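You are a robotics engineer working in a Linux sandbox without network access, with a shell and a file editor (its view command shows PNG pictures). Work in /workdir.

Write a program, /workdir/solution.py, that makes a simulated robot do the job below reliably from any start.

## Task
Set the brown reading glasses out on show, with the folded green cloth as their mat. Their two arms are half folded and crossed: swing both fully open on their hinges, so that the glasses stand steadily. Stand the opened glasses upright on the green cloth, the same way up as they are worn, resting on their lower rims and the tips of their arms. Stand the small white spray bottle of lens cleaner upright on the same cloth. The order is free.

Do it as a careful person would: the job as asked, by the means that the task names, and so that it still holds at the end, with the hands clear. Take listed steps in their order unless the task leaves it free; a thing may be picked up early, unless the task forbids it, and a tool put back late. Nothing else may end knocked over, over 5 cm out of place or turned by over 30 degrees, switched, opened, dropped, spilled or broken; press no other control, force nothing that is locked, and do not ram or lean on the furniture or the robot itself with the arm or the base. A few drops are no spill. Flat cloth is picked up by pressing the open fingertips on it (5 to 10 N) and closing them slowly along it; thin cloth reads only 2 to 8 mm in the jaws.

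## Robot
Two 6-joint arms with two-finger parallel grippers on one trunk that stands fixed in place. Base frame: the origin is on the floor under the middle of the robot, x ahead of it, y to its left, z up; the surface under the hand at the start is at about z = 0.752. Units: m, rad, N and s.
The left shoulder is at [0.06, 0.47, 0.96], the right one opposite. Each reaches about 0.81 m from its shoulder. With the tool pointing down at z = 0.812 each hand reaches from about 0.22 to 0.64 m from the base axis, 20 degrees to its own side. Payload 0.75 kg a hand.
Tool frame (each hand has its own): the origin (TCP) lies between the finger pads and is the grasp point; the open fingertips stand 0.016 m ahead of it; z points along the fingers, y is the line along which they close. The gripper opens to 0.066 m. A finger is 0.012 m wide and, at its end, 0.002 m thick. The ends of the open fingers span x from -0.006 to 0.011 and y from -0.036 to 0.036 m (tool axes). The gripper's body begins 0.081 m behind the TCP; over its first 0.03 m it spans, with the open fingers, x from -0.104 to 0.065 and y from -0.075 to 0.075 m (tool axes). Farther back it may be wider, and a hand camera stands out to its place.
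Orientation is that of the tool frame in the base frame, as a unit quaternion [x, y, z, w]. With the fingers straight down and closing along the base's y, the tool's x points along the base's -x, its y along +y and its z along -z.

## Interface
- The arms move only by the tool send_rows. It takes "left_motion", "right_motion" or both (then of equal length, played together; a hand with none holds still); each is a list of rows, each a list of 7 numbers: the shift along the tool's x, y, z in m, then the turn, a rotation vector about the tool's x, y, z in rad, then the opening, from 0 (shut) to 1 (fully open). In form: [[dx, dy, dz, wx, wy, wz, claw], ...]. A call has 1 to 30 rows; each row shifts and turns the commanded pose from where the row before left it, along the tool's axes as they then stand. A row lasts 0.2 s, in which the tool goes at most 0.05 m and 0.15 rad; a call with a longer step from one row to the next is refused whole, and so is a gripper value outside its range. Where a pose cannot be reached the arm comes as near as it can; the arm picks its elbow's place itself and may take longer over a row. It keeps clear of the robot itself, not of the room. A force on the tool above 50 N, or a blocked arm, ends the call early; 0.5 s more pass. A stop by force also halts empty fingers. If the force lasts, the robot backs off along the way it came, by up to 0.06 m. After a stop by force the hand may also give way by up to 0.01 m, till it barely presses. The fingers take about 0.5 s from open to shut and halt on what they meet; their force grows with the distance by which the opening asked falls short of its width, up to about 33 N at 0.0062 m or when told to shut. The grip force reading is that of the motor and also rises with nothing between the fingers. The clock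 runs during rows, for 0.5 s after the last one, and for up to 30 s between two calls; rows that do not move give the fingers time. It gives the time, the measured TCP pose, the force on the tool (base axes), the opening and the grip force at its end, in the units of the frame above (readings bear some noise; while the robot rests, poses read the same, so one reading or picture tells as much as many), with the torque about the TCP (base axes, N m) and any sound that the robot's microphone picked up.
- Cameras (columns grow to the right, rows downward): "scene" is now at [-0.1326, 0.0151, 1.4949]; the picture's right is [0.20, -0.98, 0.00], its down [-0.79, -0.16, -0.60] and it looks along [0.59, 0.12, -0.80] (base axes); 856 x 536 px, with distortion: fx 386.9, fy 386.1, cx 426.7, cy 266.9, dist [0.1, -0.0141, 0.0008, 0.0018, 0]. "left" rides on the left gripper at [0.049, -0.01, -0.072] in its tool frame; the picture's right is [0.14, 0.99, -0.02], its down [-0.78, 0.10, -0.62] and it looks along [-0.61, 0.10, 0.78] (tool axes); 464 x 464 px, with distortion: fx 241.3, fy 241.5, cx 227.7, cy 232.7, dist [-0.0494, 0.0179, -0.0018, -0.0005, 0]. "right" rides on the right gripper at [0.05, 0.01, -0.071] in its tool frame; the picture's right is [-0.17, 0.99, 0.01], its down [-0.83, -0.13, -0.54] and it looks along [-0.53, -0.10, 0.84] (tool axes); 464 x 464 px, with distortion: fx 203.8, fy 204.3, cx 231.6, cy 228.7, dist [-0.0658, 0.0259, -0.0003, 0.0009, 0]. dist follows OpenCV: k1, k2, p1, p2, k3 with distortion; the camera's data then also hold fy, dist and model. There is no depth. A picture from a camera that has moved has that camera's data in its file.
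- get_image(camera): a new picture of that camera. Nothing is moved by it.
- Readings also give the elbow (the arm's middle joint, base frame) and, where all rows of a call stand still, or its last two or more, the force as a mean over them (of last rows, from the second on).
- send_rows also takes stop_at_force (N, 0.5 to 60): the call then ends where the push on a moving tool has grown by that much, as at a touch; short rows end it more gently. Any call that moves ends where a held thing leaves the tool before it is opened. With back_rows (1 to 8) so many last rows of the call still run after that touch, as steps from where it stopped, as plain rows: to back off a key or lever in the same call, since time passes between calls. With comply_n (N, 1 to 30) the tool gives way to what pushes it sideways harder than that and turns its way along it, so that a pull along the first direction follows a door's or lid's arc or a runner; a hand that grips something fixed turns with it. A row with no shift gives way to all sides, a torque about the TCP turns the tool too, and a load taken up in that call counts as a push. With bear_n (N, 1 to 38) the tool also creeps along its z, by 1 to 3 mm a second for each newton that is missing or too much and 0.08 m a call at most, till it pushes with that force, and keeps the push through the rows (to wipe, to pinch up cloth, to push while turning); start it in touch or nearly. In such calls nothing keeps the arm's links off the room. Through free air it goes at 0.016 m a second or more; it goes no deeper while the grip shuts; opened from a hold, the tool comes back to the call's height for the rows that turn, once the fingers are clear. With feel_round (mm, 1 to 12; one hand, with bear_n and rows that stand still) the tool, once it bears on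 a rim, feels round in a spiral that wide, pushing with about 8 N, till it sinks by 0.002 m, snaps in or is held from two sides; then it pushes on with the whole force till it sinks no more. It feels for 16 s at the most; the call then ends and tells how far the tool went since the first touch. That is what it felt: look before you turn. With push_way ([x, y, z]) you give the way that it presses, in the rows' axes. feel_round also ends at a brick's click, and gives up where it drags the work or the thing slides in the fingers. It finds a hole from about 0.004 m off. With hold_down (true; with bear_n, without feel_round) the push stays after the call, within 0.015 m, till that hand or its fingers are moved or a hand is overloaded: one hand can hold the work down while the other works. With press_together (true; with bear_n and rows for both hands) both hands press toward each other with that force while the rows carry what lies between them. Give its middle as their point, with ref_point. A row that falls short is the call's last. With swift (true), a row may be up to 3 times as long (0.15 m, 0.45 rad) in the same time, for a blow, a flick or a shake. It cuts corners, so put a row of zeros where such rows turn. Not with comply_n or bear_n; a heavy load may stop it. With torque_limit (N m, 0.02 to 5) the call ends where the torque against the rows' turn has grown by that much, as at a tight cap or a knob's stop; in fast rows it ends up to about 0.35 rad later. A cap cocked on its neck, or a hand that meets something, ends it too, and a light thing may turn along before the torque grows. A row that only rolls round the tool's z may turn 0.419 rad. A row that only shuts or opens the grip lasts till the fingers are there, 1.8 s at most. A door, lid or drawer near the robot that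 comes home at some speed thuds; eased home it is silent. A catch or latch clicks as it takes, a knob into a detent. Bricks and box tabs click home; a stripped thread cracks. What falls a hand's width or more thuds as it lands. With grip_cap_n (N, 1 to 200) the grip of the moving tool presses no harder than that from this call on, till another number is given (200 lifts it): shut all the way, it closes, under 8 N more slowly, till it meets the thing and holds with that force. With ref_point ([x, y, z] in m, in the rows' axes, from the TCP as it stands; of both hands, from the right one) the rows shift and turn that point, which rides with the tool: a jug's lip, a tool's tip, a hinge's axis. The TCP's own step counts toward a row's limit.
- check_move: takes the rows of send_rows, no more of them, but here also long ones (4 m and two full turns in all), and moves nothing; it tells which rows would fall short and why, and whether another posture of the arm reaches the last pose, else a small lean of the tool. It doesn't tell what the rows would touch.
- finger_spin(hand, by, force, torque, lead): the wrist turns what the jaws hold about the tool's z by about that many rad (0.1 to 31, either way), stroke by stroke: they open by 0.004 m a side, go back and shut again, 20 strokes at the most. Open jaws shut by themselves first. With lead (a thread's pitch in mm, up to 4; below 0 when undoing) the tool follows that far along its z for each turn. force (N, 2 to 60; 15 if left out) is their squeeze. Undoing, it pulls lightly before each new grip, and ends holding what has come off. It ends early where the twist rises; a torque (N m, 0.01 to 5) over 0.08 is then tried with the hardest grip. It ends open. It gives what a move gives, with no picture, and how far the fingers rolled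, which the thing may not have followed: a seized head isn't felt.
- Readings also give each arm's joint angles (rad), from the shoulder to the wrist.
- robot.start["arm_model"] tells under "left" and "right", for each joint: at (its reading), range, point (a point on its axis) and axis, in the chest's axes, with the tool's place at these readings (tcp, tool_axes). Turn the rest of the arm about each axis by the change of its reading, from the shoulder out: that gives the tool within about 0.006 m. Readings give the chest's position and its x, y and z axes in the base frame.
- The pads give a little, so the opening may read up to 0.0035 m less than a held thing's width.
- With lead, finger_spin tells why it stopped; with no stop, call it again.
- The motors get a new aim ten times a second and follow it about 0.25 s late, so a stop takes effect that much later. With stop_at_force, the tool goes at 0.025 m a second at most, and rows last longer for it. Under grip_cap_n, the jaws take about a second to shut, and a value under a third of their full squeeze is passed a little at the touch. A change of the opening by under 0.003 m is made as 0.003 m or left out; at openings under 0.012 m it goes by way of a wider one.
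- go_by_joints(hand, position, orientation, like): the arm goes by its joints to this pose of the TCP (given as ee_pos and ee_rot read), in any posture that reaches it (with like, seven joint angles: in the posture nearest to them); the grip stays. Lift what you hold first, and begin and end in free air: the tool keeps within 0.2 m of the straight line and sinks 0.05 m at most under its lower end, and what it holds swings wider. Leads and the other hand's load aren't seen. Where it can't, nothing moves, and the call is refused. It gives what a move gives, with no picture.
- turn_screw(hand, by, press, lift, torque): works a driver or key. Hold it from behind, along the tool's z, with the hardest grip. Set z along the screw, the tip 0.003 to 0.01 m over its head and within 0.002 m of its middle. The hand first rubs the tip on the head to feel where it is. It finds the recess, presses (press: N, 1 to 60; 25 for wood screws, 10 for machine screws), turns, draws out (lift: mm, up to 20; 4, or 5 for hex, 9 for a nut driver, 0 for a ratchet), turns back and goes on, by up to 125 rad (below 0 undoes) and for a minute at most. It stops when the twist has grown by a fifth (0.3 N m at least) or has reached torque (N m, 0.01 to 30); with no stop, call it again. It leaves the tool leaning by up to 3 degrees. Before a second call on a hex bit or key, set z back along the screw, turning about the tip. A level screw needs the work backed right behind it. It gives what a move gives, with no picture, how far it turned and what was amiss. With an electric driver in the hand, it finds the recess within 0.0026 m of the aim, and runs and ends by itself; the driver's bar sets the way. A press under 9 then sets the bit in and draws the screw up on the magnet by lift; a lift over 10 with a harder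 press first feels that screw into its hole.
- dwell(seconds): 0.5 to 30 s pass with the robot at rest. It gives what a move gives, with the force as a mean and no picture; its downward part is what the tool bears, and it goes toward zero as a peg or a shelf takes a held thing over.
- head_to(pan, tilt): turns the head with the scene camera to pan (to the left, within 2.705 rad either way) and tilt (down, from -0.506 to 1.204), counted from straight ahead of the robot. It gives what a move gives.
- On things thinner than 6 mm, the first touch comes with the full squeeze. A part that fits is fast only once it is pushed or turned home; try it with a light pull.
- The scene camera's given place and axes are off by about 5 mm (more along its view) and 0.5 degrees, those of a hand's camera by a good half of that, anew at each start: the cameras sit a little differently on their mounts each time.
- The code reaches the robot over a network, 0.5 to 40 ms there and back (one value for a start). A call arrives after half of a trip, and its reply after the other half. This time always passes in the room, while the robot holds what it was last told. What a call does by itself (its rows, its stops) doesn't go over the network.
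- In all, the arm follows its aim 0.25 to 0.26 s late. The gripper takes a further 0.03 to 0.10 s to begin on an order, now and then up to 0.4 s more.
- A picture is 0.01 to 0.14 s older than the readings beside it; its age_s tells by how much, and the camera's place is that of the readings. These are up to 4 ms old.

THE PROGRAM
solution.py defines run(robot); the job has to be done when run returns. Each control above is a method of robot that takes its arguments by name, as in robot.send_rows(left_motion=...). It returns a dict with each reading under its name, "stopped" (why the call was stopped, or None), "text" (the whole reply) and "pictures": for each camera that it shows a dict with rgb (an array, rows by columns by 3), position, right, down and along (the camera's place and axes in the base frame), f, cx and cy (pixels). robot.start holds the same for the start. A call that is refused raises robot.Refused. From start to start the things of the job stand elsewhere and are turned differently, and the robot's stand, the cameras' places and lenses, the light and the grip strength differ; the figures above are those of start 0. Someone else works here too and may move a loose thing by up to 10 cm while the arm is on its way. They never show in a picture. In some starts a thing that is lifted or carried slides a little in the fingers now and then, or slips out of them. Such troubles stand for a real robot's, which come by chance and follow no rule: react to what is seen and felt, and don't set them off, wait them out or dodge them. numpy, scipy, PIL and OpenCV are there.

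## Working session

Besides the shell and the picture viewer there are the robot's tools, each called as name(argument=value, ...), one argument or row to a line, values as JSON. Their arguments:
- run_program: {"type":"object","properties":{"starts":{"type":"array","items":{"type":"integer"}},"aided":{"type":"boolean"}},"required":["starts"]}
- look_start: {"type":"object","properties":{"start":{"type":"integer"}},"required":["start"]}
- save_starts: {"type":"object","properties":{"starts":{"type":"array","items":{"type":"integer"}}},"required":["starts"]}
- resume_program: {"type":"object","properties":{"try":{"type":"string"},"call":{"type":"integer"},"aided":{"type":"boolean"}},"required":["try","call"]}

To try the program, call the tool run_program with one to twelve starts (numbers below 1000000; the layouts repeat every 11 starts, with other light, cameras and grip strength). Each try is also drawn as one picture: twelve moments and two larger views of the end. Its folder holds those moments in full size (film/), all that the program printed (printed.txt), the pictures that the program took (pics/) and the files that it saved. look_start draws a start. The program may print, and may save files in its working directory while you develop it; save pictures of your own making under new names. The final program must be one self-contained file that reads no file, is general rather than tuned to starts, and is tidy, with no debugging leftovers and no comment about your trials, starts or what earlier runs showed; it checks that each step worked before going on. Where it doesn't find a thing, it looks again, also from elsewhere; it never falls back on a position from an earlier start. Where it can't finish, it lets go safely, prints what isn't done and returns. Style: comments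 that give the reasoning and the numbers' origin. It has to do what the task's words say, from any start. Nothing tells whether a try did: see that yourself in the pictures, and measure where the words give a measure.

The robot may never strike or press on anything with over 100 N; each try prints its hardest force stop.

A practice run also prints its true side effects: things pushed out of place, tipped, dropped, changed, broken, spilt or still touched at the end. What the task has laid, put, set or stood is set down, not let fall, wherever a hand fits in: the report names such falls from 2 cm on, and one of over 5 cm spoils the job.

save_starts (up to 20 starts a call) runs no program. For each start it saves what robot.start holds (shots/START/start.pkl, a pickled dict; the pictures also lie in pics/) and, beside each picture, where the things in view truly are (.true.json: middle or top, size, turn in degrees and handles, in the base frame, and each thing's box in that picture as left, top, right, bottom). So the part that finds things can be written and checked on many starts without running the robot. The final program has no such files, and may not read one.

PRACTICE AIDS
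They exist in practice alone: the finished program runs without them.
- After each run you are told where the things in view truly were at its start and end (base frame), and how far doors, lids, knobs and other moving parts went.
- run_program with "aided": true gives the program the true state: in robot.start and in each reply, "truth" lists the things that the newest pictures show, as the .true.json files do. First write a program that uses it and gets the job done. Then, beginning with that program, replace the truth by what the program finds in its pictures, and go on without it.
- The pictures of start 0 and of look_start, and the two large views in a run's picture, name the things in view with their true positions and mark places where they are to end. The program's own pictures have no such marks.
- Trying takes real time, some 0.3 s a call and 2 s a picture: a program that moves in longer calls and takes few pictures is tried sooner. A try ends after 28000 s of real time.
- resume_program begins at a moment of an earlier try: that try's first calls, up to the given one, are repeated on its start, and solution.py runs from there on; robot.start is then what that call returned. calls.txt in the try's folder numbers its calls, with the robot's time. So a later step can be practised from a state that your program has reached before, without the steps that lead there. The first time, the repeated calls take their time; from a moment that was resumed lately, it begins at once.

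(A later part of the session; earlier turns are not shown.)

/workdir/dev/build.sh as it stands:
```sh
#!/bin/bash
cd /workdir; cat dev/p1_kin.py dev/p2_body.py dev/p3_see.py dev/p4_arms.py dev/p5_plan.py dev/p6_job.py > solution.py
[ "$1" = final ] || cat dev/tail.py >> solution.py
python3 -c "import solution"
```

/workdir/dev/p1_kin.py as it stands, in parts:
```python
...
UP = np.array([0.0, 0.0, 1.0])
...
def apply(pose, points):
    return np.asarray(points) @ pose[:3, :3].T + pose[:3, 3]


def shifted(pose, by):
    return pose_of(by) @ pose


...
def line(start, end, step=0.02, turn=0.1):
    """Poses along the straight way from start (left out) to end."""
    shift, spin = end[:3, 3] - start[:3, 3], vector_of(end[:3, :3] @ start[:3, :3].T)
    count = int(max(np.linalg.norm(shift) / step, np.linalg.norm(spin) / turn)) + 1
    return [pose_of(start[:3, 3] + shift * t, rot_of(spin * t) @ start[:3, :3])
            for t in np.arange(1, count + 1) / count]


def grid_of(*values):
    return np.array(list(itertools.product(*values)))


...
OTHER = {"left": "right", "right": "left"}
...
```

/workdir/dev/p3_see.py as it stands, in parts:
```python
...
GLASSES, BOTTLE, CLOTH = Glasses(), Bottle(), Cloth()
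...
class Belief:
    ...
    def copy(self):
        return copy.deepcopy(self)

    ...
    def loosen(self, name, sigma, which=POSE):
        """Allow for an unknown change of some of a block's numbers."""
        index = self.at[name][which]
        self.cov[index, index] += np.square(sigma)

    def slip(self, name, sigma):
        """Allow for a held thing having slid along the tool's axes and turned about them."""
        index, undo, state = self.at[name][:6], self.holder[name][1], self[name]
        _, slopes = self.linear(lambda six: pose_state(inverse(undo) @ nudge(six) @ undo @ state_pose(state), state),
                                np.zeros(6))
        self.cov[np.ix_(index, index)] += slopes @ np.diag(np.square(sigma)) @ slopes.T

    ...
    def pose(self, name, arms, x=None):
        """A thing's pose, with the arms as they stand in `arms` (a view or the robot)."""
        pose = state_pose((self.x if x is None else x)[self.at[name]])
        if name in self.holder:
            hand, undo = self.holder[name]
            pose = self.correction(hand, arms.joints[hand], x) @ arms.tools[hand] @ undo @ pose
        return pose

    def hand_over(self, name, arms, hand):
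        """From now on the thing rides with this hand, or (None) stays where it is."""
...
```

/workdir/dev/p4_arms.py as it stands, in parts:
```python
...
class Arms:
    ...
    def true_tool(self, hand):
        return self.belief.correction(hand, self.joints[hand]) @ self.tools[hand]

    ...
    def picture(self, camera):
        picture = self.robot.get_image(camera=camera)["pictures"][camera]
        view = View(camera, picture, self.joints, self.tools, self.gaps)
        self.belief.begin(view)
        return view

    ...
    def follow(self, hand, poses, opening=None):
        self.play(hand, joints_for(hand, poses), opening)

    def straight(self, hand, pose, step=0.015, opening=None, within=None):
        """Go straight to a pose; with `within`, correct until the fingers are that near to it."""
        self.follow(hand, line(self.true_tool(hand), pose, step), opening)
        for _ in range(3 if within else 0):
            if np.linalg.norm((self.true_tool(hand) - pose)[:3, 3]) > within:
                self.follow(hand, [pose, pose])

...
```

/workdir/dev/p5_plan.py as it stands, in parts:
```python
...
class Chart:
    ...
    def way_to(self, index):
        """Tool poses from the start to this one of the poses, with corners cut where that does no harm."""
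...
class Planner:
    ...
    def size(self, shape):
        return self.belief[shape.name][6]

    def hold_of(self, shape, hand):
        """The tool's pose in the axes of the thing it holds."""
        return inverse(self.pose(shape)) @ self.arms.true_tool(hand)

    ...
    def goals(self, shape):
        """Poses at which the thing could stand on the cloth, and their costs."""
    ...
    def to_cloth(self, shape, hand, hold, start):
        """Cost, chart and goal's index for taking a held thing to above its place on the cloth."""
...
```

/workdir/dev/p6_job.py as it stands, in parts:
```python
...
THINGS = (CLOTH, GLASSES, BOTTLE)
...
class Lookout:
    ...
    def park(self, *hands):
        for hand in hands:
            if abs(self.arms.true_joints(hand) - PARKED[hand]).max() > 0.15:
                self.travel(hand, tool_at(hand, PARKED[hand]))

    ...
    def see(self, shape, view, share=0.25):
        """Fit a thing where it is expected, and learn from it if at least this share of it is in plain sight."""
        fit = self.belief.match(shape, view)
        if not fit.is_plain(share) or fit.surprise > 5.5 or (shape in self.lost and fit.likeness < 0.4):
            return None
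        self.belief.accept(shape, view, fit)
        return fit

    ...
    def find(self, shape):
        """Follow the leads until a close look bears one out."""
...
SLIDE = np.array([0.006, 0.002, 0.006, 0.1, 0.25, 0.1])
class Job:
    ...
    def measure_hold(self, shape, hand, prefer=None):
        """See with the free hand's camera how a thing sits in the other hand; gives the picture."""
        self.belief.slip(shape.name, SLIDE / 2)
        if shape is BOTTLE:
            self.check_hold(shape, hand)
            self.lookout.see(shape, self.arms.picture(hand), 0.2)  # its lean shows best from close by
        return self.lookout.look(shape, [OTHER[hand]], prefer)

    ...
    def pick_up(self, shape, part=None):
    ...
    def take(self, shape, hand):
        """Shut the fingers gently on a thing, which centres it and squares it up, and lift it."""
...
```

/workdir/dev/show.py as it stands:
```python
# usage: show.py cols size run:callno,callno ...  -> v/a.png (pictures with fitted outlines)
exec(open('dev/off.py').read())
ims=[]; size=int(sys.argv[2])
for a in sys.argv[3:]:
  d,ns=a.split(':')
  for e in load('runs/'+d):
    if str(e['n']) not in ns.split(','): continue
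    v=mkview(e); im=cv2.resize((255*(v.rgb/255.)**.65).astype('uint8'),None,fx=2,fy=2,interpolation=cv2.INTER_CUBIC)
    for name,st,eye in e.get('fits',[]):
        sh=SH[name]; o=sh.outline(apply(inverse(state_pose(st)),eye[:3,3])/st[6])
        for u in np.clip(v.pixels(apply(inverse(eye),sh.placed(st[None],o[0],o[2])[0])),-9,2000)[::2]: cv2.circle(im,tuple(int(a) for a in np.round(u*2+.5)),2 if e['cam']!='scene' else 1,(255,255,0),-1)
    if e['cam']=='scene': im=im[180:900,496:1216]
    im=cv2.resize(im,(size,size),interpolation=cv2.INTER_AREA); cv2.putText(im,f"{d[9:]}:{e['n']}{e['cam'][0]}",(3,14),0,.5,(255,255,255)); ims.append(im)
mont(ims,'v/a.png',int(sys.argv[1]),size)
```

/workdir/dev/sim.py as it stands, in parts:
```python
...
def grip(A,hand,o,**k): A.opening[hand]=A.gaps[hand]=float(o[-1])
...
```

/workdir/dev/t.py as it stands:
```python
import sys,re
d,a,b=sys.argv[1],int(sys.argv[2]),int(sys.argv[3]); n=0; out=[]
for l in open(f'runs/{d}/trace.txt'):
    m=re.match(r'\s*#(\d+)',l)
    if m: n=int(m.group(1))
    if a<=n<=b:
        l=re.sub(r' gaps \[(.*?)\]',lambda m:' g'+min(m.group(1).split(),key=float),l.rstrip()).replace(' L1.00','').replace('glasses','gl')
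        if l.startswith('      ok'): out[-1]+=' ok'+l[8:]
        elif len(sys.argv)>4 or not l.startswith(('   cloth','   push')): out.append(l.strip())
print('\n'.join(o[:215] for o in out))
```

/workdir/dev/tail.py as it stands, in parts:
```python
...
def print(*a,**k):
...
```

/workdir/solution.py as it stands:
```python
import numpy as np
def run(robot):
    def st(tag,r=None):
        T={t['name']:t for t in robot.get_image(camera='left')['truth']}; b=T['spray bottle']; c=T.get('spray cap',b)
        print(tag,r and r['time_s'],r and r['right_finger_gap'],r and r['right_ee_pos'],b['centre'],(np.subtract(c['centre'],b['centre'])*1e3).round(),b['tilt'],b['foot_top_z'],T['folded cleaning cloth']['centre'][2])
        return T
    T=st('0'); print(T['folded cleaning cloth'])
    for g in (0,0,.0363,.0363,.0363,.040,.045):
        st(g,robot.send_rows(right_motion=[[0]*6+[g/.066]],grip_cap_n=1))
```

resume_program(
  try="029_start107",
  call=92,
  aided=true,
)

```text
start 107: the program ran to its end; ended at 193 s after 15 calls; force stops 0; side effects: the hand isn't clear of spray; picture: runs/030_start107/film.png
truly, at the start (base frame, m): reading glasses left temple middle [0.687, -0.247, 0.823], turned to 36.1 degrees (shut 84.0, open 0.0); reading glasses right temple middle [0.708, -0.231, 0.823], turned to 42.0 degrees (shut 88.0, open 0.0); reading glasses middle [0.671, -0.178, 0.823], turned -154.0 degrees; folded cleaning cloth middle [0.41, -0.047, 0.81]; spray bottle middle [0.644, -0.068, 0.846], turned -122.0 degrees; spray cap middle [0.644, -0.068, 0.905], turned -122.0 degrees; spray pump middle [0.644, -0.068, 0.854], turned -122.0 degrees; grey sunglasses middle [0.752, 0.052, 0.819], turned -96.0 degrees; blue glasses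 case middle [0.744, 0.053, 0.812], turned -94.0 degrees
truly, at the end (base frame, m): reading glasses left temple middle [0.687, -0.247, 0.823], turned to 36.1 degrees (shut 84.0, open 0.0); reading glasses right temple middle [0.708, -0.231, 0.823], turned to 42.0 degrees (shut 88.0, open 0.0); reading glasses middle [0.671, -0.178, 0.823], turned -154.0 degrees; folded cleaning cloth middle [0.41, -0.047, 0.81]; spray bottle middle [0.412, -0.046, 0.856], turned 156.0 degrees; spray pump middle [0.412, -0.046, 0.865], turned 156.0 degrees; spray cap middle [0.412, -0.046, 0.916], turned 156.0 degrees; spray button middle [0.412, -0.046, 0.919], slid to -0.0 (shut 0.0, open 0.004); grey sunglasses middle [0.752, 0.052, 0.819], turned -96.0 degrees; blue glasses case middle [0.744, 0.053, 0.812], turned -94.0 degrees; blue glasses case lid middle [0.8, 0.049, 0.852], turned to 100.0 degrees (shut 0.0, open 100.0); lens brush middle [0.712, -0.367, 0.808], turned 29.0 degrees; silver sunglasses middle [0.71, 0.408, 0.82], turned -78.0 degrees; brown glasses case middle [0.702, 0.406, 0.812], turned -79.0 degrees
truly, parts that move: reading glasses left temple turns from 84 (shut) to 0 (open) degrees: 36.1 at the start, 36.1 to 36.1 on the way, 36.1 at the end; reading glasses right temple turns from 88 (shut) to 0 (open) degrees: 42 at the start, 42 to 42 on the way, 42 at the end; blue glasses case lid turns from 0 (shut) to 100 (open) degrees: 100 at the start, 100 to 100 on the way, 100 at the end; cleaner lid turns from 0 (shut) to 98 (open) degrees: -0 at the start, -0 to -0 on the way, -0 at the end; black glasses case lid turns from 0 (shut) to 90 (open) degrees: 90 at the start, 90 to 90 on the way, 90 at the end; cleaner start button slides from 0 (shut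) to 2 (open) mm: -0 at the start, -0 to -0 on the way, -0 at the end; spray button slides from 0 (shut) to 4 (open) mm: -0 at the start, -0 to -0 on the way, -0 at the end
0 None None None [0.409, -0.049, 0.858] [ 0.  1. 60.] 1 [0.814, 0.902] 0.81
{'name': 'folded cleaning cloth', 'centre': [0.41, -0.047, 0.81], 'corners': [[0.518, -0.095, 0.808], [0.445, 0.066, 0.814], [0.302, 0.0, 0.815], [0.376, -0.159, 0.814]], 'top_z': 0.822}
0 187.2 0.0333 [0.4051, -0.046, 0.8636] [0.409, -0.048, 0.86] [ 0.  1. 59.] 1 [0.816, 0.904] 0.81
0 187.9 0.0333 [0.4053, -0.0462, 0.8636] [0.409, -0.048, 0.86] [ 0.  0. 59.] 1 [0.816, 0.904] 0.81
0.0363 189.2 0.0364 [0.4054, -0.0461, 0.864] [0.411, -0.048, 0.856] [-2. -1. 60.] 2 [0.812, 0.901] 0.81
0.0363 189.9 0.0364 [0.4054, -0.0461, 0.864] [0.411, -0.046, 0.856] [-1.  1. 60.] 1 [0.812, 0.901] 0.81
0.0363 190.7 0.0364 [0.4054, -0.0461, 0.864] [0.411, -0.046, 0.856] [-1.  1. 60.] 1 [0.812, 0.901] 0.81
0.04 191.9 0.0403 [0.4059, -0.0463, 0.8657] [0.412, -0.046, 0.856] [ 0.  0. 60.] 1 [0.812, 0.9] 0.81
0.045 192.6 0.0451 [0.4058, -0.0465, 0.8659] [0.412, -0.046, 0.856] [ 0.  0. 60.] 1 [0.812, 0.9] 0.81
```

```bash
cd /workdir && cat > dev/exp5.py <<'E'
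def _run(self):
    L,P,A,B=self.lookout,self.planner,self.arms,self.belief
    for sh in THINGS: L.find(sh)
    rng=np.random.default_rng(int(abs(B['cloth'][0])*1e6)); spots=rng.permutation(grid_of(*[(-.026,0,.026)]*2)); k=rng.integers(12); res=open('res.txt','w')
    spots=np.vstack([spots,rng.permutation(grid_of(*[(-.039,-.013,.013,.039)]*2))])
    h=self.pick_up(BOTTLE); hold0=P.hold_of(BOTTLE,h); L.park(OTHER[h])
    cost,chart,index=P.to_cloth(BOTTLE,h,hold0,P.pose(BOTTLE)); A.follow(h,chart.way_to(index)); L.see(CLOTH,self.measure_hold(BOTTLE,h),.4); g0=P.goals(BOTTLE)[0][index]
    def tb():
        T=_spy.truth; b=T.get('spray bottle'); 
        return (np.array(b['centre'])*1e3,b['tilt']) if b else (np.zeros(3),99)
    for s in spots:
        k+=1; v=k%len(VAR); press,bed,slow=VAR[v]
        g=g0.copy(); g[:3,3]=apply(P.pose(CLOTH),np.r_[s,0]); g[2,3]=P.pose(CLOTH)[2,3]+CLOTH.TOP*P.size(CLOTH)
        A.straight(h,shifted(g,UP*.02)@P.hold_of(BOTTLE,h)); B.slip('bottle',SLIDE/2); L.see(BOTTLE,A.picture(h),.2)
        tool=g@P.hold_of(BOTTLE,h)
        A.straight(h,shifted(tool,UP*.011),.008,within=.0015); deep=shifted(tool,-UP*press); end=shifted(tool,-UP*bed)
        A.follow(h,line(A.true_tool(h),deep,.004)+[deep]*5+(line(deep,end,.003) if bed<press else []))
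        for _ in range(2 if v==0 else 0):
            ht=(A.true_tool(h)-end)[2,3]
            if ht>.002 or ht<-.001: A.follow(h,[shifted(A.true_tool(h),-UP*ht)]*2)
        A.picture(h); a=tb(); t0=A.tools[h].copy(); ht=(A.true_tool(h)-tool)[2,3]
        B.hand_over('bottle',A,None); B.loosen('bottle',[.003,.003,.005,.04,.14,.14])
        A.grip(h,[0]*4,grip_cap_n=1); A.grip(h,A.gaps[h]+np.array([.0035]*6+[.007,.012] if slow else [.004,.008,.012]))
        f=L.see(BOTTLE,A.picture(h)); b=tb()
        print(v,*(s*1e3).round(),a[1],b[1],*(b[0]-a[0]).round(),*((A.tools[h]-t0)[:3,3]*1e3).round(1),round(ht*1e3,1),_spy.n,file=res,flush=True)
        if b[1]>12 or not f: break
        A.grip(h,[.06]); tool=A.true_tool(h); tool[:3,3]=apply(P.pose(BOTTLE),hold0[:3,3]*[0,0,1]); tool[:3,:3]=(g0@hold0)[:3,:3]
        A.straight(h,tool,.008,within=.002); self.take(BOTTLE,h); del _spy.log[:-6]
Job.run=_run
VAR=[(.0165,.002,0),(.0165,.0165,1),(.0165,.005,1),(.006,.006,1)]
E
cat > dev/r5.py <<'E'
import glob,sys,numpy as np
np.set_printoptions(precision=1,suppress=True)
R=np.vstack([np.c_[a,np.full(len(a),int(f.split('start')[1][:-8]))] for g in sys.argv[1:] for f in glob.glob(f'runs/{g}*/res.txt') if len(a:=np.loadtxt(f,ndmin=2))])
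for v in np.unique(R[:,0]):
    r=R[R[:,0]==v]; ok=r[:,4]<=12; o=r[ok]
    print(int(v),'n',len(r),'falls',[(int(x[-1]),int(x[1]),int(x[2]),int(x[-2])) for x in r[~ok]],'tilt',np.bincount(o[:,4].astype(int)),'move',np.percentile(np.hypot(o[:,5],o[:,6]),[50,90]),'dz',np.percentile(o[:,7],[0,10,50,90]),'hand',np.percentile(np.hypot(o[:,8],o[:,9]),[50,90]),np.median(o[:,10]),'ht',np.percentile(o[:,11],[10,50,90]))
E
dev/build.sh && cat dev/exp5.py >> solution.py
```

```text
(no output)
```

run_program(
  starts=[105,100,4,107,0,110],
  aided=true,
)

```text
start 105: the program ran to its end; ended at 510 s after 395 calls; force stops 0; side effects: spray is still touched; picture: runs/031_start105/film.png
truly, at the start (base frame, m): reading glasses left temple middle [0.588, 0.387, 0.82], turned to 34.3 degrees (shut 84.0, open 0.0); reading glasses right temple middle [0.62, 0.38, 0.82], turned to 40.0 degrees (shut 88.0, open 0.0); reading glasses middle [0.635, 0.45, 0.821], turned 158.0 degrees; folded cleaning cloth middle [0.394, 0.513, 0.807]; spray bottle middle [0.634, 0.621, 0.842], turned -101.0 degrees; cleaner start button middle [0.569, -0.021, 0.886], slid to -0.0 (shut 0.0, open 0.002); cleaner lid middle [0.633, 0.046, 0.896], turned to -0.0 degrees (shut 0.0, open 98.0); ultrasonic cleaner middle [0.621, 0.045, 0.842], turned -88.0 degrees; refill bottle middle [0.573, -0.198, 0.854], turned -104.0 degrees; spray cap middle [0.634, 0.621, 0.903], turned -101.0 degrees; spray pump middle [0.634, 0.621, 0.851], turned -101.0 degrees; lens brush middle [0.655, 0.324, 0.805], turned -44.0 degrees
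truly, at the end (base frame, m): reading glasses left temple middle [0.588, 0.387, 0.82], turned to 34.3 degrees (shut 84.0, open 0.0); reading glasses right temple middle [0.62, 0.38, 0.82], turned to 40.0 degrees (shut 88.0, open 0.0); reading glasses middle [0.635, 0.45, 0.821], turned 158.0 degrees; folded cleaning cloth middle [0.395, 0.513, 0.805]; spray bottle middle [0.424, 0.54, 0.879], turned -139.0 degrees; spray pump middle [0.424, 0.54, 0.887], turned -139.0 degrees; spray cap middle [0.424, 0.54, 0.94], turned -139.0 degrees; spray button middle [0.424, 0.54, 0.943], slid to -0.0 (shut 0.0, open 0.004); lens brush middle [0.655, 0.324, 0.805], turned -44.0 degrees; blue glasses case middle [0.736, 0.721, 0.809], turned -96.0 degrees; grey sunglasses middle [0.743, 0.719, 0.816], turned -97.0 degrees; blue glasses case lid middle [0.792, 0.715, 0.849], turned to 100.0 degrees (shut 0.0, open 100.0); game controller middle [0.768, 0.315, 0.824], turned -118.0 degrees
truly, parts that move: reading glasses left temple turns from 84 (shut) to 0 (open) degrees: 34.3 at the start, 34.3 to 34.3 on the way, 34.3 at the end; reading glasses right temple turns from 88 (shut) to 0 (open) degrees: 40 at the start, 40 to 40 on the way, 40 at the end; cleaner start button slides from 0 (shut) to 2 (open) mm: -0 at the start, -0 to -0 on the way, -0 at the end; cleaner lid turns from 0 (shut) to 98 (open) degrees: -0 at the start, -0 to -0 on the way, -0 at the end; lower controller button slides from 0 (shut) to 2 (open) mm: -0 at the start, -0 to -0 on the way, -0 at the end; thumb stick turns from 0 (shut) to 20 (open) degrees: 0 at the start, 0 to 0 on the way, 0 at the end; upper controller button slides from 0 (shut) to 2 (open) mm: -0 at the start, -0 to -0 on the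 way, -0 at the end; blue glasses case lid turns from 0 (shut) to 100 (open) degrees: 100 at the start, 100 to 100 on the way, 100 at the end
TRUE feet [-80 -132 -141 -245] z 3 tilt [0 0] fold [34.3 40.0] bottle tilt 0 in 43
cpu 27 desk 0.7976 [-1.5 0.3 -0.4 3.8 -0.4 -1.6] [0.2 -0.5 0.1 0.2 -1.3 1.6]

start 100: the program ran to its end; ended at 396 s after 307 calls; force stops 0; side effects: spray/cap is still touched; picture: runs/031_start100/film.png
truly, at the start (base frame, m): reading glasses left temple middle [0.477, -0.121, 0.814], turned to 34.7 degrees (shut 84.0, open 0.0); reading glasses right temple middle [0.484, -0.152, 0.814], turned to 41.7 degrees (shut 88.0, open 0.0); reading glasses middle [0.555, -0.14, 0.816], turned 90.0 degrees; folded cleaning cloth middle [0.39, 0.196, 0.801]; spray bottle middle [0.594, 0.129, 0.836], turned -115.0 degrees; spray cap middle [0.594, 0.129, 0.895], turned -115.0 degrees; spray pump middle [0.594, 0.129, 0.844], turned -115.0 degrees; cleaner lid middle [0.609, -0.429, 0.889], turned to -0.0 degrees (shut 0.0, open 98.0); cleaner start button middle [0.546, -0.494, 0.879], slid to -0.0 (shut 0.0, open 0.002); ultrasonic cleaner middle [0.598, -0.43, 0.835], turned -89.0 degrees; lens brush middle [0.659, -0.195, 0.799], turned -18.0 degrees
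truly, at the end (base frame, m): reading glasses left temple middle [0.477, -0.121, 0.814], turned to 34.7 degrees (shut 84.0, open 0.0); reading glasses right temple middle [0.484, -0.152, 0.814], turned to 41.7 degrees (shut 88.0, open 0.0); reading glasses middle [0.555, -0.14, 0.816], turned 90.0 degrees; folded cleaning cloth middle [0.393, 0.192, 0.799]; spray bottle middle [0.414, 0.219, 0.846], turned 170.0 degrees; spray pump middle [0.41, 0.217, 0.853], turned 170.0 degrees; spray cap middle [0.387, 0.203, 0.897], turned 169.0 degrees; spray button middle [0.386, 0.202, 0.9], slid to -0.0 (shut 0.0, open 0.004); blue glasses case middle [0.717, 0.234, 0.803], turned -97.0 degrees; grey sunglasses middle [0.724, 0.232, 0.809], turned -98.0 degrees; grey sunglasses right temple middle [0.733, 0.228, 0.805], turned to 88.4 degrees (shut 88.0, open 0.0); grey sunglasses left temple middle [0.737, 0.233, 0.799], turned to 83.5 degrees (shut 84.0, open 0.0); blue glasses case lid middle [0.772, 0.227, 0.842], turned to 100.0 degrees (shut 0.0, open 100.0); lens brush middle [0.659, -0.195, 0.799], turned -18.0 degrees; black glasses case middle [0.799, 0.421, 0.808], turned -78.0 degrees; black sunglasses middle [0.808, 0.42, 0.814], turned -80.0 degrees
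truly, parts that move: reading glasses left temple turns from 84 (shut) to 0 (open) degrees: 34.7 at the start, 34.7 to 34.7 on the way, 34.7 at the end; reading glasses right temple turns from 88 (shut) to 0 (open) degrees: 41.7 at the start, 41.7 to 41.7 on the way, 41.7 at the end; cleaner lid turns from 0 (shut) to 98 (open) degrees: -0 at the start, -0 to -0 on the way, -0 at the end; cleaner start button slides from 0 (shut) to 2 (open) mm: -0 at the start, -0 to -0 on the way, -0 at the end; thumb stick turns from 0 (shut) to 20 (open) degrees: 0 at the start, 0 to 0 on the way, 0 at the end; blue glasses case lid turns from 0 (shut) to 100 (open) degrees: 100 at the start, 100 to 100 on the way, 100 at the end; spray button slides from 0 (shut) to 4 (open) mm: -0 at the start, -0 to -0 on the way, -0 at the end; grey sunglasses right temple turns from 88 (shut) to 0 (open) degrees: 88.4 at the start, 88.4 to 88.4 on the way, 88.4 at the end
TRUE feet [-225 -302 -182 -317] z 2 tilt [0 -1] fold [34.7 41.7] bottle tilt 31 in 44
cpu 21 desk 0.796 [-0.3 -0.1 -0.1 1.0 0.2 0.5] [1.1 0.1 -0.0 -3.3 1.0 2.6]

start 4: the program ran to its end; ended at 563 s after 439 calls; force stops 0; side effects: the hand isn't clear of spray; picture: runs/031_start4/film.png
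truly, at the start (base frame, m): reading glasses left temple middle [0.576, -0.081, 0.811], turned to 34.7 degrees (shut 84.0, open 0.0); reading glasses right temple middle [0.603, -0.07, 0.811], turned to 40.7 degrees (shut 88.0, open 0.0); reading glasses middle [0.577, -0.009, 0.812], turned -166.0 degrees; folded cleaning cloth middle [0.348, 0.046, 0.798]; spray bottle middle [0.627, 0.13, 0.834], turned -114.0 degrees; spray cap middle [0.627, 0.13, 0.894], turned -114.0 degrees; spray pump middle [0.627, 0.13, 0.842], turned -114.0 degrees
truly, at the end (base frame, m): reading glasses left temple middle [0.576, -0.081, 0.811], turned to 34.7 degrees (shut 84.0, open 0.0); reading glasses right temple middle [0.603, -0.07, 0.811], turned to 40.7 degrees (shut 88.0, open 0.0); reading glasses middle [0.577, -0.009, 0.812], turned -166.0 degrees; folded cleaning cloth middle [0.348, 0.044, 0.797]; spray bottle middle [0.397, 0.01, 0.846], turned -134.0 degrees; spray pump middle [0.396, 0.01, 0.854], turned -134.0 degrees; spray cap middle [0.394, 0.011, 0.906], turned -134.0 degrees; spray button middle [0.394, 0.011, 0.909], slid to -0.0 (shut 0.0, open 0.004); lens brush middle [0.663, -0.201, 0.796], turned 31.0 degrees; blue glasses case middle [0.762, 0.223, 0.801], turned -99.0 degrees; grey sunglasses middle [0.769, 0.221, 0.807], turned -100.0 degrees; cleaner lid middle [0.626, -0.441, 0.887], turned to -0.0 degrees (shut 0.0, open 98.0); ultrasonic cleaner middle [0.614, -0.44, 0.834], turned -91.0 degrees
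truly, parts that move: reading glasses left temple turns from 84 (shut) to 0 (open) degrees: 34.7 at the start, 34.7 to 34.7 on the way, 34.7 at the end; reading glasses right temple turns from 88 (shut) to 0 (open) degrees: 40.7 at the start, 40.7 to 40.7 on the way, 40.7 at the end; cleaner start button slides from 0 (shut) to 2 (open) mm: -0 at the start, -0 to -0 on the way, -0 at the end; cleaner lid turns from 0 (shut) to 98 (open) degrees: -0 at the start, -0 to -0 on the way, -0 at the end; thumb stick turns from 0 (shut) to 20 (open) degrees: 0 at the start, 0 to 0 on the way, 0 at the end; blue glasses case lid turns from 0 (shut) to 100 (open) degrees: 100 at the start, 100 to 100 on the way, 100 at the end; grey sunglasses right temple turns from 88 (shut) to 0 (open) degrees: 88.4 at the start, 88.4 to 88.4 on the way, 88.4 at the end; grey sunglasses left temple turns from 84 (shut) to 0 (open) degrees: 83.5 at the start, 83.5 to 83.5 on the way, 83.5 at the end
Traceback (most recent call last):
  File "solution.py", line 1941, in run
    try: _job=Job(_spy); _job.run()
                         ~~~~~~~~^^
  File "solution.py", line 1979, in _run
    A.straight(h,tool,.008,within=.002); self.take(BOTTLE,h); del _spy.log[:-6]
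    ~~~~~~~~~~^^^^^^^^^^^^^^^^^^^^^^^^^
  File "solution.py", line 984, in straight
    self.follow(hand, [pose, pose])
    ~~~~~~~~~~~^^^^^^^^^^^^^^^^^^^^
  File "solution.py", line 977, in follow
    self.play(hand, joints_for(hand, poses), opening)
    ~~~~~~~~~^^^^^^^^^^^^^^^^^^^^^^^^^^^^^^^^^^^^^^^^
  File "solution.py", line 974, in play
    raise Setback(f"the {hand} hand fell short of its aim")
<run_path>.Setback: the left hand fell short of its aim

TRUE feet [-101 -140 -201 -270] z 3 tilt [0 0] fold [34.7 40.7] bottle tilt 3 in 21
cpu 27 desk 0.7914 [2.6 -0.2 -0.1 -6.7 2.0 -0.4] [0.8 0.5 -0.5 -2.7 0.8 -1.4]

start 107: the program ran to its end; ended at 236 s after 170 calls; force stops 0; side effects: spray tipped; picture: runs/031_start107/film.png
truly, at the start (base frame, m): reading glasses left temple middle [0.687, -0.247, 0.823], turned to 36.1 degrees (shut 84.0, open 0.0); reading glasses right temple middle [0.708, -0.231, 0.823], turned to 42.0 degrees (shut 88.0, open 0.0); reading glasses middle [0.671, -0.178, 0.823], turned -154.0 degrees; folded cleaning cloth middle [0.41, -0.047, 0.81]; spray bottle middle [0.644, -0.068, 0.846], turned -122.0 degrees; spray cap middle [0.644, -0.068, 0.905], turned -122.0 degrees; spray pump middle [0.644, -0.068, 0.854], turned -122.0 degrees; grey sunglasses middle [0.752, 0.052, 0.819], turned -96.0 degrees; blue glasses case middle [0.744, 0.053, 0.812], turned -94.0 degrees
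truly, at the end (base frame, m): reading glasses left temple middle [0.687, -0.247, 0.823], turned to 36.1 degrees (shut 84.0, open 0.0); reading glasses right temple middle [0.708, -0.231, 0.823], turned to 42.0 degrees (shut 88.0, open 0.0); reading glasses middle [0.671, -0.178, 0.823], turned -154.0 degrees; folded cleaning cloth middle [0.409, -0.048, 0.809]; spray bottle middle [0.378, -0.034, 0.831], turned -104.0 degrees; spray pump middle [0.37, -0.032, 0.831], turned -104.0 degrees; spray cap middle [0.32, -0.02, 0.831], turned -104.0 degrees; spray button middle [0.317, -0.02, 0.831], slid to -0.0 (shut 0.0, open 0.004); grey sunglasses middle [0.752, 0.052, 0.819], turned -96.0 degrees; blue glasses case middle [0.744, 0.053, 0.812], turned -94.0 degrees; blue glasses case lid middle [0.8, 0.049, 0.852], turned to 100.0 degrees (shut 0.0, open 100.0); lens brush middle [0.712, -0.367, 0.808], turned 29.0 degrees; black glasses case middle [0.831, 0.246, 0.818], turned -76.0 degrees; silver sunglasses middle [0.71, 0.408, 0.82], turned -78.0 degrees; brown glasses case middle [0.702, 0.406, 0.812], turned -79.0 degrees; black sunglasses middle [0.84, 0.245, 0.824], turned -78.0 degrees
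truly, parts that move: reading glasses left temple turns from 84 (shut) to 0 (open) degrees: 36.1 at the start, 36.1 to 36.1 on the way, 36.1 at the end; reading glasses right temple turns from 88 (shut) to 0 (open) degrees: 42 at the start, 42 to 42 on the way, 42 at the end; blue glasses case lid turns from 0 (shut) to 100 (open) degrees: 100 at the start, 100 to 100 on the way, 100 at the end; thumb stick turns from 0 (shut) to 20 (open) degrees: 0 at the start, 0 to 0 on the way, 0 at the end; lower controller button slides from 0 (shut) to 2 (open) mm: -0 at the start, -0 to -0 on the way, -0 at the end; upper controller button slides from 0 (shut) to 2 (open) mm: -0 at the start, -0 to -0 on the way, -0 at the end; spray button slides from 0 (shut) to 4 (open) mm: -0 at the start, -0 to -0 on the way, -0 at the end; grey sunglasses left temple turns from 84 (shut) to 0 (open) degrees: 83.5 at the start, 83.5 to 83.5 on the way, 83.5 at the end
TRUE feet [-141 -140 -278 -277] z 4 tilt [0 0] fold [36.1 42.0] bottle tilt 90 in 42
cpu 17 desk 0.8019 [-1.1 -0.2 0.7 2.2 -1.1 -0.8] [-1.4 0.1 -0.3 3.1 1.1 1.2]

start 0: the program ran to its end; ended at 456 s after 341 calls; force stops 0; side effects: spray/cap is still touched; picture: runs/031_start0/film.png
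truly, at the start (base frame, m): reading glasses left temple middle [0.476, -0.09, 0.773], turned to 34.4 degrees (shut 84.0, open 0.0); reading glasses right temple middle [0.496, -0.111, 0.774], turned to 40.0 degrees (shut 88.0, open 0.0); reading glasses middle [0.54, -0.067, 0.774], turned 124.0 degrees; folded cleaning cloth middle [0.316, 0.161, 0.762]; spray bottle middle [0.553, 0.088, 0.795], turned -130.0 degrees; spray cap middle [0.553, 0.088, 0.852], turned -130.0 degrees; spray pump middle [0.553, 0.088, 0.803], turned -130.0 degrees; cleaner lid middle [0.487, -0.447, 0.846], turned to -0.0 degrees (shut 0.0, open 98.0); lens brush middle [0.556, -0.31, 0.76], turned -38.0 degrees; cleaner start button middle [0.421, -0.502, 0.836], slid to -0.0 (shut 0.0, open 0.002); ultrasonic cleaner middle [0.477, -0.446, 0.795], turned -95.0 degrees; thumb stick middle [0.669, -0.18, 0.806], turned to 0.0 degrees (shut 0.0, open 20.0)
truly, at the end (base frame, m): reading glasses left temple middle [0.476, -0.09, 0.773], turned to 34.4 degrees (shut 84.0, open 0.0); reading glasses right temple middle [0.496, -0.111, 0.774], turned to 40.0 degrees (shut 88.0, open 0.0); reading glasses middle [0.54, -0.067, 0.774], turned 124.0 degrees; folded cleaning cloth middle [0.323, 0.157, 0.76]; spray bottle middle [0.274, 0.176, 0.806], turned -32.0 degrees; spray pump middle [0.274, 0.173, 0.813], turned -32.0 degrees; spray cap middle [0.271, 0.155, 0.858], turned -32.0 degrees; spray button middle [0.271, 0.154, 0.861], slid to -0.0 (shut 0.0, open 0.004); grey sunglasses middle [0.665, 0.164, 0.77], turned -104.0 degrees; thumb stick middle [0.669, -0.18, 0.806], turned to 0.0 degrees (shut 0.0, open 20.0); blue glasses case middle [0.659, 0.167, 0.764], turned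 -103.0 degrees; blue glasses case lid middle [0.71, 0.155, 0.802], turned to 100.0 degrees (shut 0.0, open 100.0); game controller middle [0.664, -0.224, 0.778], turned -29.0 degrees; lens brush middle [0.556, -0.31, 0.76], turned -38.0 degrees
truly, parts that move: reading glasses left temple turns from 84 (shut) to 0 (open) degrees: 34.4 at the start, 34.4 to 34.4 on the way, 34.4 at the end; reading glasses right temple turns from 88 (shut) to 0 (open) degrees: 40 at the start, 40 to 40 on the way, 40 at the end; cleaner lid turns from 0 (shut) to 98 (open) degrees: -0 at the start, -0 to -0 on the way, -0 at the end; cleaner start button slides from 0 (shut) to 2 (open) mm: -0 at the start, -0 to -0 on the way, -0 at the end; thumb stick turns from 0 (shut) to 20 (open) degrees: 0 at the start, 0 to 0 on the way, 0 at the end; monitor power button slides from 0 (shut) to 2 (open) mm: -0 at the start, -0 to -0 on the way, -0 at the end; speaker power button slides from 0 (shut) to 1 (open) mm: -0 at the start, -0 to -0 on the way, -0 at the end; lower controller button slides from 0 (shut) to 2 (open) mm: -0 at the start, -0 to -0 on the way, -0 at the end
TRUE feet [-204 -269 -175 -289] z 4 tilt [0 0] fold [34.4 40.0] bottle tilt 22 in 33
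cpu 25 desk 0.7562 [0.1 -0.5 0.5 -0.5 -1.3 1.0] [0.5 0.0 0.5 -1.6 -0.2 -0.7]

start 110: the program ran to its end; ended at 511 s after 391 calls; force stops 0; side effects: spray is still touched; picture: runs/031_start110/film.png
truly, at the start (base frame, m): reading glasses left temple middle [0.478, -0.091, 0.773], turned to 36.2 degrees (shut 84.0, open 0.0); reading glasses right temple middle [0.496, -0.108, 0.774], turned to 41.9 degrees (shut 88.0, open 0.0); reading glasses middle [0.54, -0.067, 0.774], turned 124.0 degrees; folded cleaning cloth middle [0.316, 0.162, 0.762]; spray bottle middle [0.553, 0.088, 0.795], turned -130.0 degrees; spray cap middle [0.553, 0.088, 0.852], turned -130.0 degrees; spray pump middle [0.553, 0.088, 0.803], turned -130.0 degrees; cleaner lid middle [0.488, -0.447, 0.846], turned to -0.0 degrees (shut 0.0, open 98.0); lens brush middle [0.556, -0.31, 0.76], turned -38.0 degrees; cleaner start button middle [0.421, -0.501, 0.836], slid to -0.0 (shut 0.0, open 0.002); ultrasonic cleaner middle [0.477, -0.446, 0.795], turned -95.0 degrees; thumb stick middle [0.669, -0.18, 0.806], turned to 0.0 degrees (shut 0.0, open 20.0); game controller middle [0.664, -0.224, 0.778], turned -29.0 degrees
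truly, at the end (base frame, m): reading glasses left temple middle [0.478, -0.091, 0.773], turned to 36.2 degrees (shut 84.0, open 0.0); reading glasses right temple middle [0.496, -0.108, 0.774], turned to 41.9 degrees (shut 88.0, open 0.0); reading glasses middle [0.54, -0.067, 0.774], turned 124.0 degrees; folded cleaning cloth middle [0.322, 0.158, 0.76]; spray bottle middle [0.349, 0.178, 0.827], turned -57.0 degrees; spray pump middle [0.349, 0.178, 0.834], turned -57.0 degrees; spray cap middle [0.348, 0.178, 0.883], turned -57.0 degrees; spray button middle [0.348, 0.178, 0.886], slid to -0.0 (shut 0.0, open 0.004); blue glasses case middle [0.659, 0.167, 0.764], turned -103.0 degrees; grey sunglasses middle [0.665, 0.164, 0.77], turned -104.0 degrees; grey sunglasses right temple middle [0.673, 0.16, 0.766], turned to 88.5 degrees (shut 88.0, open 0.0); thumb stick middle [0.669, -0.18, 0.806], turned to 0.0 degrees (shut 0.0, open 20.0); blue glasses case lid middle [0.71, 0.155, 0.802], turned to 100.0 degrees (shut 0.0, open 100.0); game controller middle [0.664, -0.224, 0.778], turned -29.0 degrees; lens brush middle [0.556, -0.31, 0.76], turned -38.0 degrees; black glasses case middle [0.762, 0.34, 0.769], turned -83.0 degrees
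truly, parts that move: reading glasses left temple turns from 84 (shut) to 0 (open) degrees: 36.2 at the start, 36.2 to 36.2 on the way, 36.2 at the end; reading glasses right temple turns from 88 (shut) to 0 (open) degrees: 41.9 at the start, 41.9 to 41.9 on the way, 41.9 at the end; cleaner lid turns from 0 (shut) to 98 (open) degrees: -0 at the start, -0 to -0 on the way, -0 at the end; cleaner start button slides from 0 (shut) to 2 (open) mm: -0 at the start, -0 to -0 on the way, -0 at the end; thumb stick turns from 0 (shut) to 20 (open) degrees: 0 at the start, 0 to 0 on the way, 0 at the end; monitor power button slides from 0 (shut) to 2 (open) mm: -0 at the start, -0 to -0 on the way, -0 at the end; blue glasses case lid turns from 0 (shut) to 100 (open) degrees: 100 at the start, 100 to 100 on the way, 100 at the end; lower controller button slides from 0 (shut) to 2 (open) mm: -0 at the start, -0 to -0 on the way, -0 at the end
TRUE feet [-205 -270 -169 -283] z 4 tilt [0 0] fold [36.2 41.9] bottle tilt 1 in 45
cpu 26 desk 0.7569 [0.3 -1.1 1.2 -0.0 -1.8 0.9] [0.3 0.2 0.1 -1.5 -0.1 -1.0]
```

```bash
cd /workdir; python3 dev/r5.py 031
```

```text
0 n 31 falls [] tilt [ 4 14  7  3  2  0  0  0  1] move [2.2 3.6] dz [-7. -6. -2.  0.] hand [0.8 1.4] 0.8 ht [-2.6 -1.4  2.5]
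1 n 30 falls [(0, -39, -13, 340)] tilt [ 4 13  5  3  2  0  2] move [3.  5.8] dz [-1.   4.2  6.   8. ] hand [1.7 3.7] -4.6 ht [-13.   -9.6  -5.9]
2 n 29 falls [(100, -39, -39, 306)] tilt [ 2 11  9  3  0  0  2  0  0  0  1] move [2.2 4.7] dz [-13.   -7.1  -1.5   2. ] hand [0.8 1.6] 1.1 ht [-5.1 -3.   5.7]
3 n 30 falls [(107, 0, 26, 169)] tilt [ 3 14  6  1  2  1  0  2] move [2.2 6. ] dz [-13.   -2.4   3.    4.2] hand [0.8 1.6] -1.0 ht [-7.8 -4.6  3.4]
```

```bash
cd /workdir && cat >> dev/r5.py <<'E'
for r in R[R[:,4]>=5]: print(r)
print('inner',np.bincount(R[(R[:,1]%26==0)][:,4].clip(0,12).astype(int)),'outer',np.bincount(R[(R[:,1]%26!=0)][:,4].clip(0,12).astype(int)))
E
python3 dev/r5.py 031 | tail -n +5; cat runs/031_start107/res.txt; python3 dev/show.py 4 300 031_start107:166,169 031_start100:306 031_start0:340
```

```text
[  1.   26.    0.    1.    6.   -7.    1.    7.   -0.7   1.4  -4.6  -8.8
  50.  110. ]
[  3.  -39.   39.    5.    5.    1.   -1.    3.    0.3  -1.2  -0.7  -5.5
 370.  110. ]
[  2.   26.    0.    1.    6.   -4.   -7.    3.   -0.5   0.    0.4  -4.8
 127.    0. ]
[  1.  -39.  -13.    2.   22.  -11.  -10.    7.   -1.5   1.5  -3.7  -9.6
 340.    0. ]
[  1.   26.  -26.    3.    6.    3.    0.    1.   -0.2  -2.   -3.5  -2.9
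 133.  107. ]
[  2.  -26.    0.    2.   10.   -6.    4.  -12.   -0.4  -0.4   1.8  10.5
 151.  107. ]
[  3.    0.   26.   90.   90.    0.    0.    0.    0.3  -0.9  -0.4   7.4
 169.  107. ]
[  3.  -26.   26.    2.    7.   -2.   -3.   -2.    0.3   0.2  -1.9   3.4
  77.    4. ]
[  3.   26.   26.    1.    7.   -4.    1.    3.    0.1   0.1  -1.2  -3.
 145.    4. ]
[  2.  -39.   39.    2.    6.   -2.    2.   -2.    0.    0.7   0.    2.
 232.  100. ]
[  0.  -13.   13.   17.    8.    5.    3.   -3.    0.5  -1.3   0.9   3.6
 270.  100. ]
[  2.  -39.  -39.   32.   31.   -1.    0.    1.   -0.3  -0.3   0.1  -0.5
 306.  100. ]
inner [ 2 20 14  6  4  0  3  2  0  0  1  0  1] outer [11 32 13  4  2  1  1  0  1  0  0  0  2]
0 26.0 26.0 0 1 1.0 2.0 -1.0 0.8 0.4 2.4 -1.3 44
1 -26.0 -26.0 2 3 2.0 -2.0 5.0 -1.4 -2.5 -10.2 -8.1 59
2 0.0 0.0 1 2 2.0 -1.0 -4.0 0.8 -0.4 2.4 1.1 77
3 -26.0 26.0 1 4 -1.0 -1.0 -1.0 -1.2 -2.0 -2.7 0.2 95
0 26.0 0.0 5 2 3.0 1.0 -5.0 -0.6 -1.0 -2.1 2.5 115
1 26.0 -26.0 3 6 3.0 0.0 1.0 -0.2 -2.0 -3.5 -2.9 133
2 -26.0 0.0 2 10 -6.0 4.0 -12.0 -0.4 -0.4 1.8 10.5 151
3 0.0 26.0 90 90 0.0 0.0 0.0 0.3 -0.9 -0.4 7.4 169
```

View /workdir/v/a.png

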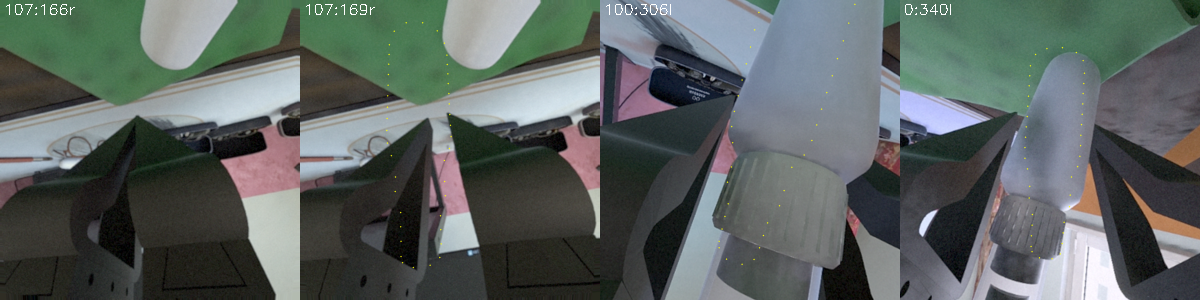

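```bash
cd /workdir && python3 dev/t.py 031_start100 228 306 | cut -c1-170; awk '($1>=252 && $1<=270)||($1>=288)' runs/031_start100/moves.txt | sed -E 's/\] \[[^]]*\] F/] F/; s/ other.*//' | cut -c1-200
```

```text
#232 l:bottle sup 0.69 seen 0.75 sur 0.8 L0.68 [0.59 0.75 0.57] g44.5 ok [434 146 809 -163 3 6 107] err [-4.4 2.3 3.9 0.0 0.4 6.0 2.1]
#241 l:bottle sup 0.70 seen 0.48 sur 2.7 L0.69 [0.65 0.66 0.56] g30.0 ok [412 205 835 -160 2 -4 107] err [-3.3 2.1 2.5 0.0 1.5 5.0 2.1]
#250 l:bottle sup 0.68 seen 0.71 sur 0.7 L0.77 [0.58 0.73 0.57] g42.6 ok [403 199 806 -162 -1 2 107] err [-3.9 0.7 2.5 0.0 0.1 2.0 2.1]
#259 l:bottle sup 0.44 seen 0.51 sur 2.4 L0.73 [0.28 0.56 0.11] g31.2
#270 l:bottle sup 0.66 seen 0.72 sur 2.4 L0.71 [0.59 0.69 0.51] g43.7 ok [424 161 808 -168 8 -2 107] err [-3.1 1.0 2.7 0.0 0.7 8.0 2.1]
#279 l:bottle sup 0.48 seen 0.49 sur 4.5 L0.56 [0.09 0.59 0.48] g35.7
#288 l:bottle sup 0.65 seen 0.78 sur 2.1 L0.68 [0.53 0.73 0.56] g48.3 ok [440 201 807 -165 3 -1 107] err [-2.8 0.1 3.6 0.0 0.9 4.0 2.0]
#297 l:bottle sup 0.20 seen 0.37 sur 2.0 L0.00 [0.20 0.10 0.32] g19.8
#306 l:bottle sup 0.22 seen 0.69 sur 0.5 L0.00 [0.30 0.15 0.11] g31.9
TRUE feet [-225 -302 -182 -317] z 2 tilt [0 -1] fold [34.7 41.7] bottle tilt 31 in 44
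cpu 21 desk 0.796 [-0.3 -0.1 -0.1 1.0 0.2 0.5] [1.1 0.1 -0.0 -3.3 1.0 2.6]
252 328.0 left 3 [0.4161, 0.1906, 0.865] F [-5.7, 13.7, 5.3] gap 0.0597 0.0
253 328.9 left 2 [0.413, 0.1909, 0.8637] F [3.0, -3.7, 4.9] gap 0.0597 0.2
254 329.9 left 2 [0.412, 0.1915, 0.8629] F [2.7, -1.9, 3.5] gap 0.0597 0.0
255 330.8 left 2 [0.4109, 0.192, 0.8644] F [7.4, -9.0, -9.7] gap 0.0597 0.0
256 333.7 left 8 [0.4104, 0.1922, 0.8659] F [6.4, -10.4, -1.9] gap 0.0312 12.9
257 334.8 left 3 [0.4167, 0.1769, 0.8988] F [-0.4, 3.7, -9.4] gap 0.0312 12.8
258 335.7 left 2 [0.413, 0.1731, 0.8968] F [3.4, -1.8, 5.0] gap 0.0312 12.4
260 337.2 left 4 [0.4115, 0.1765, 0.8866] F [2.1, -2.6, 3.6] gap 0.0312 13.3
261 338.2 left 2 [0.4113, 0.1768, 0.8863] F [2.1, -2.2, 4.5] gap 0.0312 12.3
262 339.1 left 2 [0.4113, 0.1768, 0.8863] F [2.5, -2.9, 4.3] gap 0.0312 12.6
263 340.0 left 2 [0.4113, 0.1769, 0.8863] F [2.7, -4.7, 4.4] gap 0.0312 12.7
264 344.5 left 20 [0.4118, 0.1781, 0.8721] F [4.8, -6.7, -9.5] gap 0.0312 12.1
265 345.4 left 2 [0.4169, 0.1676, 0.8707] F [-6.3, 8.9, 5.6] gap 0.0312 13.3
266 346.3 left 2 [0.4215, 0.1596, 0.8714] F [-6.3, 12.1, 5.1] gap 0.0312 12.1
268 347.7 left 4 [0.422, 0.1583, 0.8724] F [-5.8, 10.1, 4.9] gap 0.0315 3.6
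269 349.2 left 3 [0.422, 0.1583, 0.8723] F [-2.1, 5.5, 0.9] gap 0.0437 0.0
289 373.4 left 1 [0.4427, 0.2005, 0.8638] F [-2.8, 5.2, 1.4] gap 0.0604 0.1
290 374.4 left 2 [0.4501, 0.1915, 0.8596] F [-7.4, 12.1, 5.0] gap 0.0604 0.1
291 375.3 left 2 [0.4471, 0.1893, 0.8613] F [6.8, -8.7, -9.3] gap 0.0604 0.0
292 376.2 left 2 [0.4461, 0.1884, 0.8655] F [5.8, -7.0, -9.1] gap 0.0604 0.0
293 377.2 left 2 [0.4464, 0.1878, 0.8665] F [7.0, -13.0, -9.0] gap 0.0604 0.1
294 380.9 left 8 [0.4466, 0.1888, 0.8673] F [7.4, -11.2, -1.8] gap 0.0198 12.9
295 382.0 left 3 [0.4571, 0.176, 0.895] F [-2.3, 2.0, -9.0] gap 0.0198 12.2
296 383.5 left 5 [0.4415, 0.2286, 0.8921] F [8.9, -14.0, -6.5] gap 0.0198 12.6
298 384.8 left 3 [0.4385, 0.2284, 0.8806] F [3.6, -1.4, 4.9] gap 0.0198 12.2
299 385.8 left 2 [0.4381, 0.2282, 0.8825] F [8.9, -12.3, -8.9] gap 0.0198 12.9
300 386.7 left 2 [0.438, 0.2272, 0.8856] F [8.8, -8.7, -8.3] gap 0.0198 12.3
301 387.6 left 2 [0.438, 0.2272, 0.8856] F [8.4, -9.8, -8.9] gap 0.0198 12.1
302 391.9 left 19 [0.4383, 0.2285, 0.8686] F [5.2, -8.0, -8.3] gap 0.0194 16.4
304 393.2 left 4 [0.4384, 0.2279, 0.8693] F [6.1, -6.5, -7.6] gap 0.0201 3.7
305 395.3 left 8 [0.438, 0.2282, 0.8687] F [6.2, -9.1, -8.0] gap 0.0319 0.1
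```

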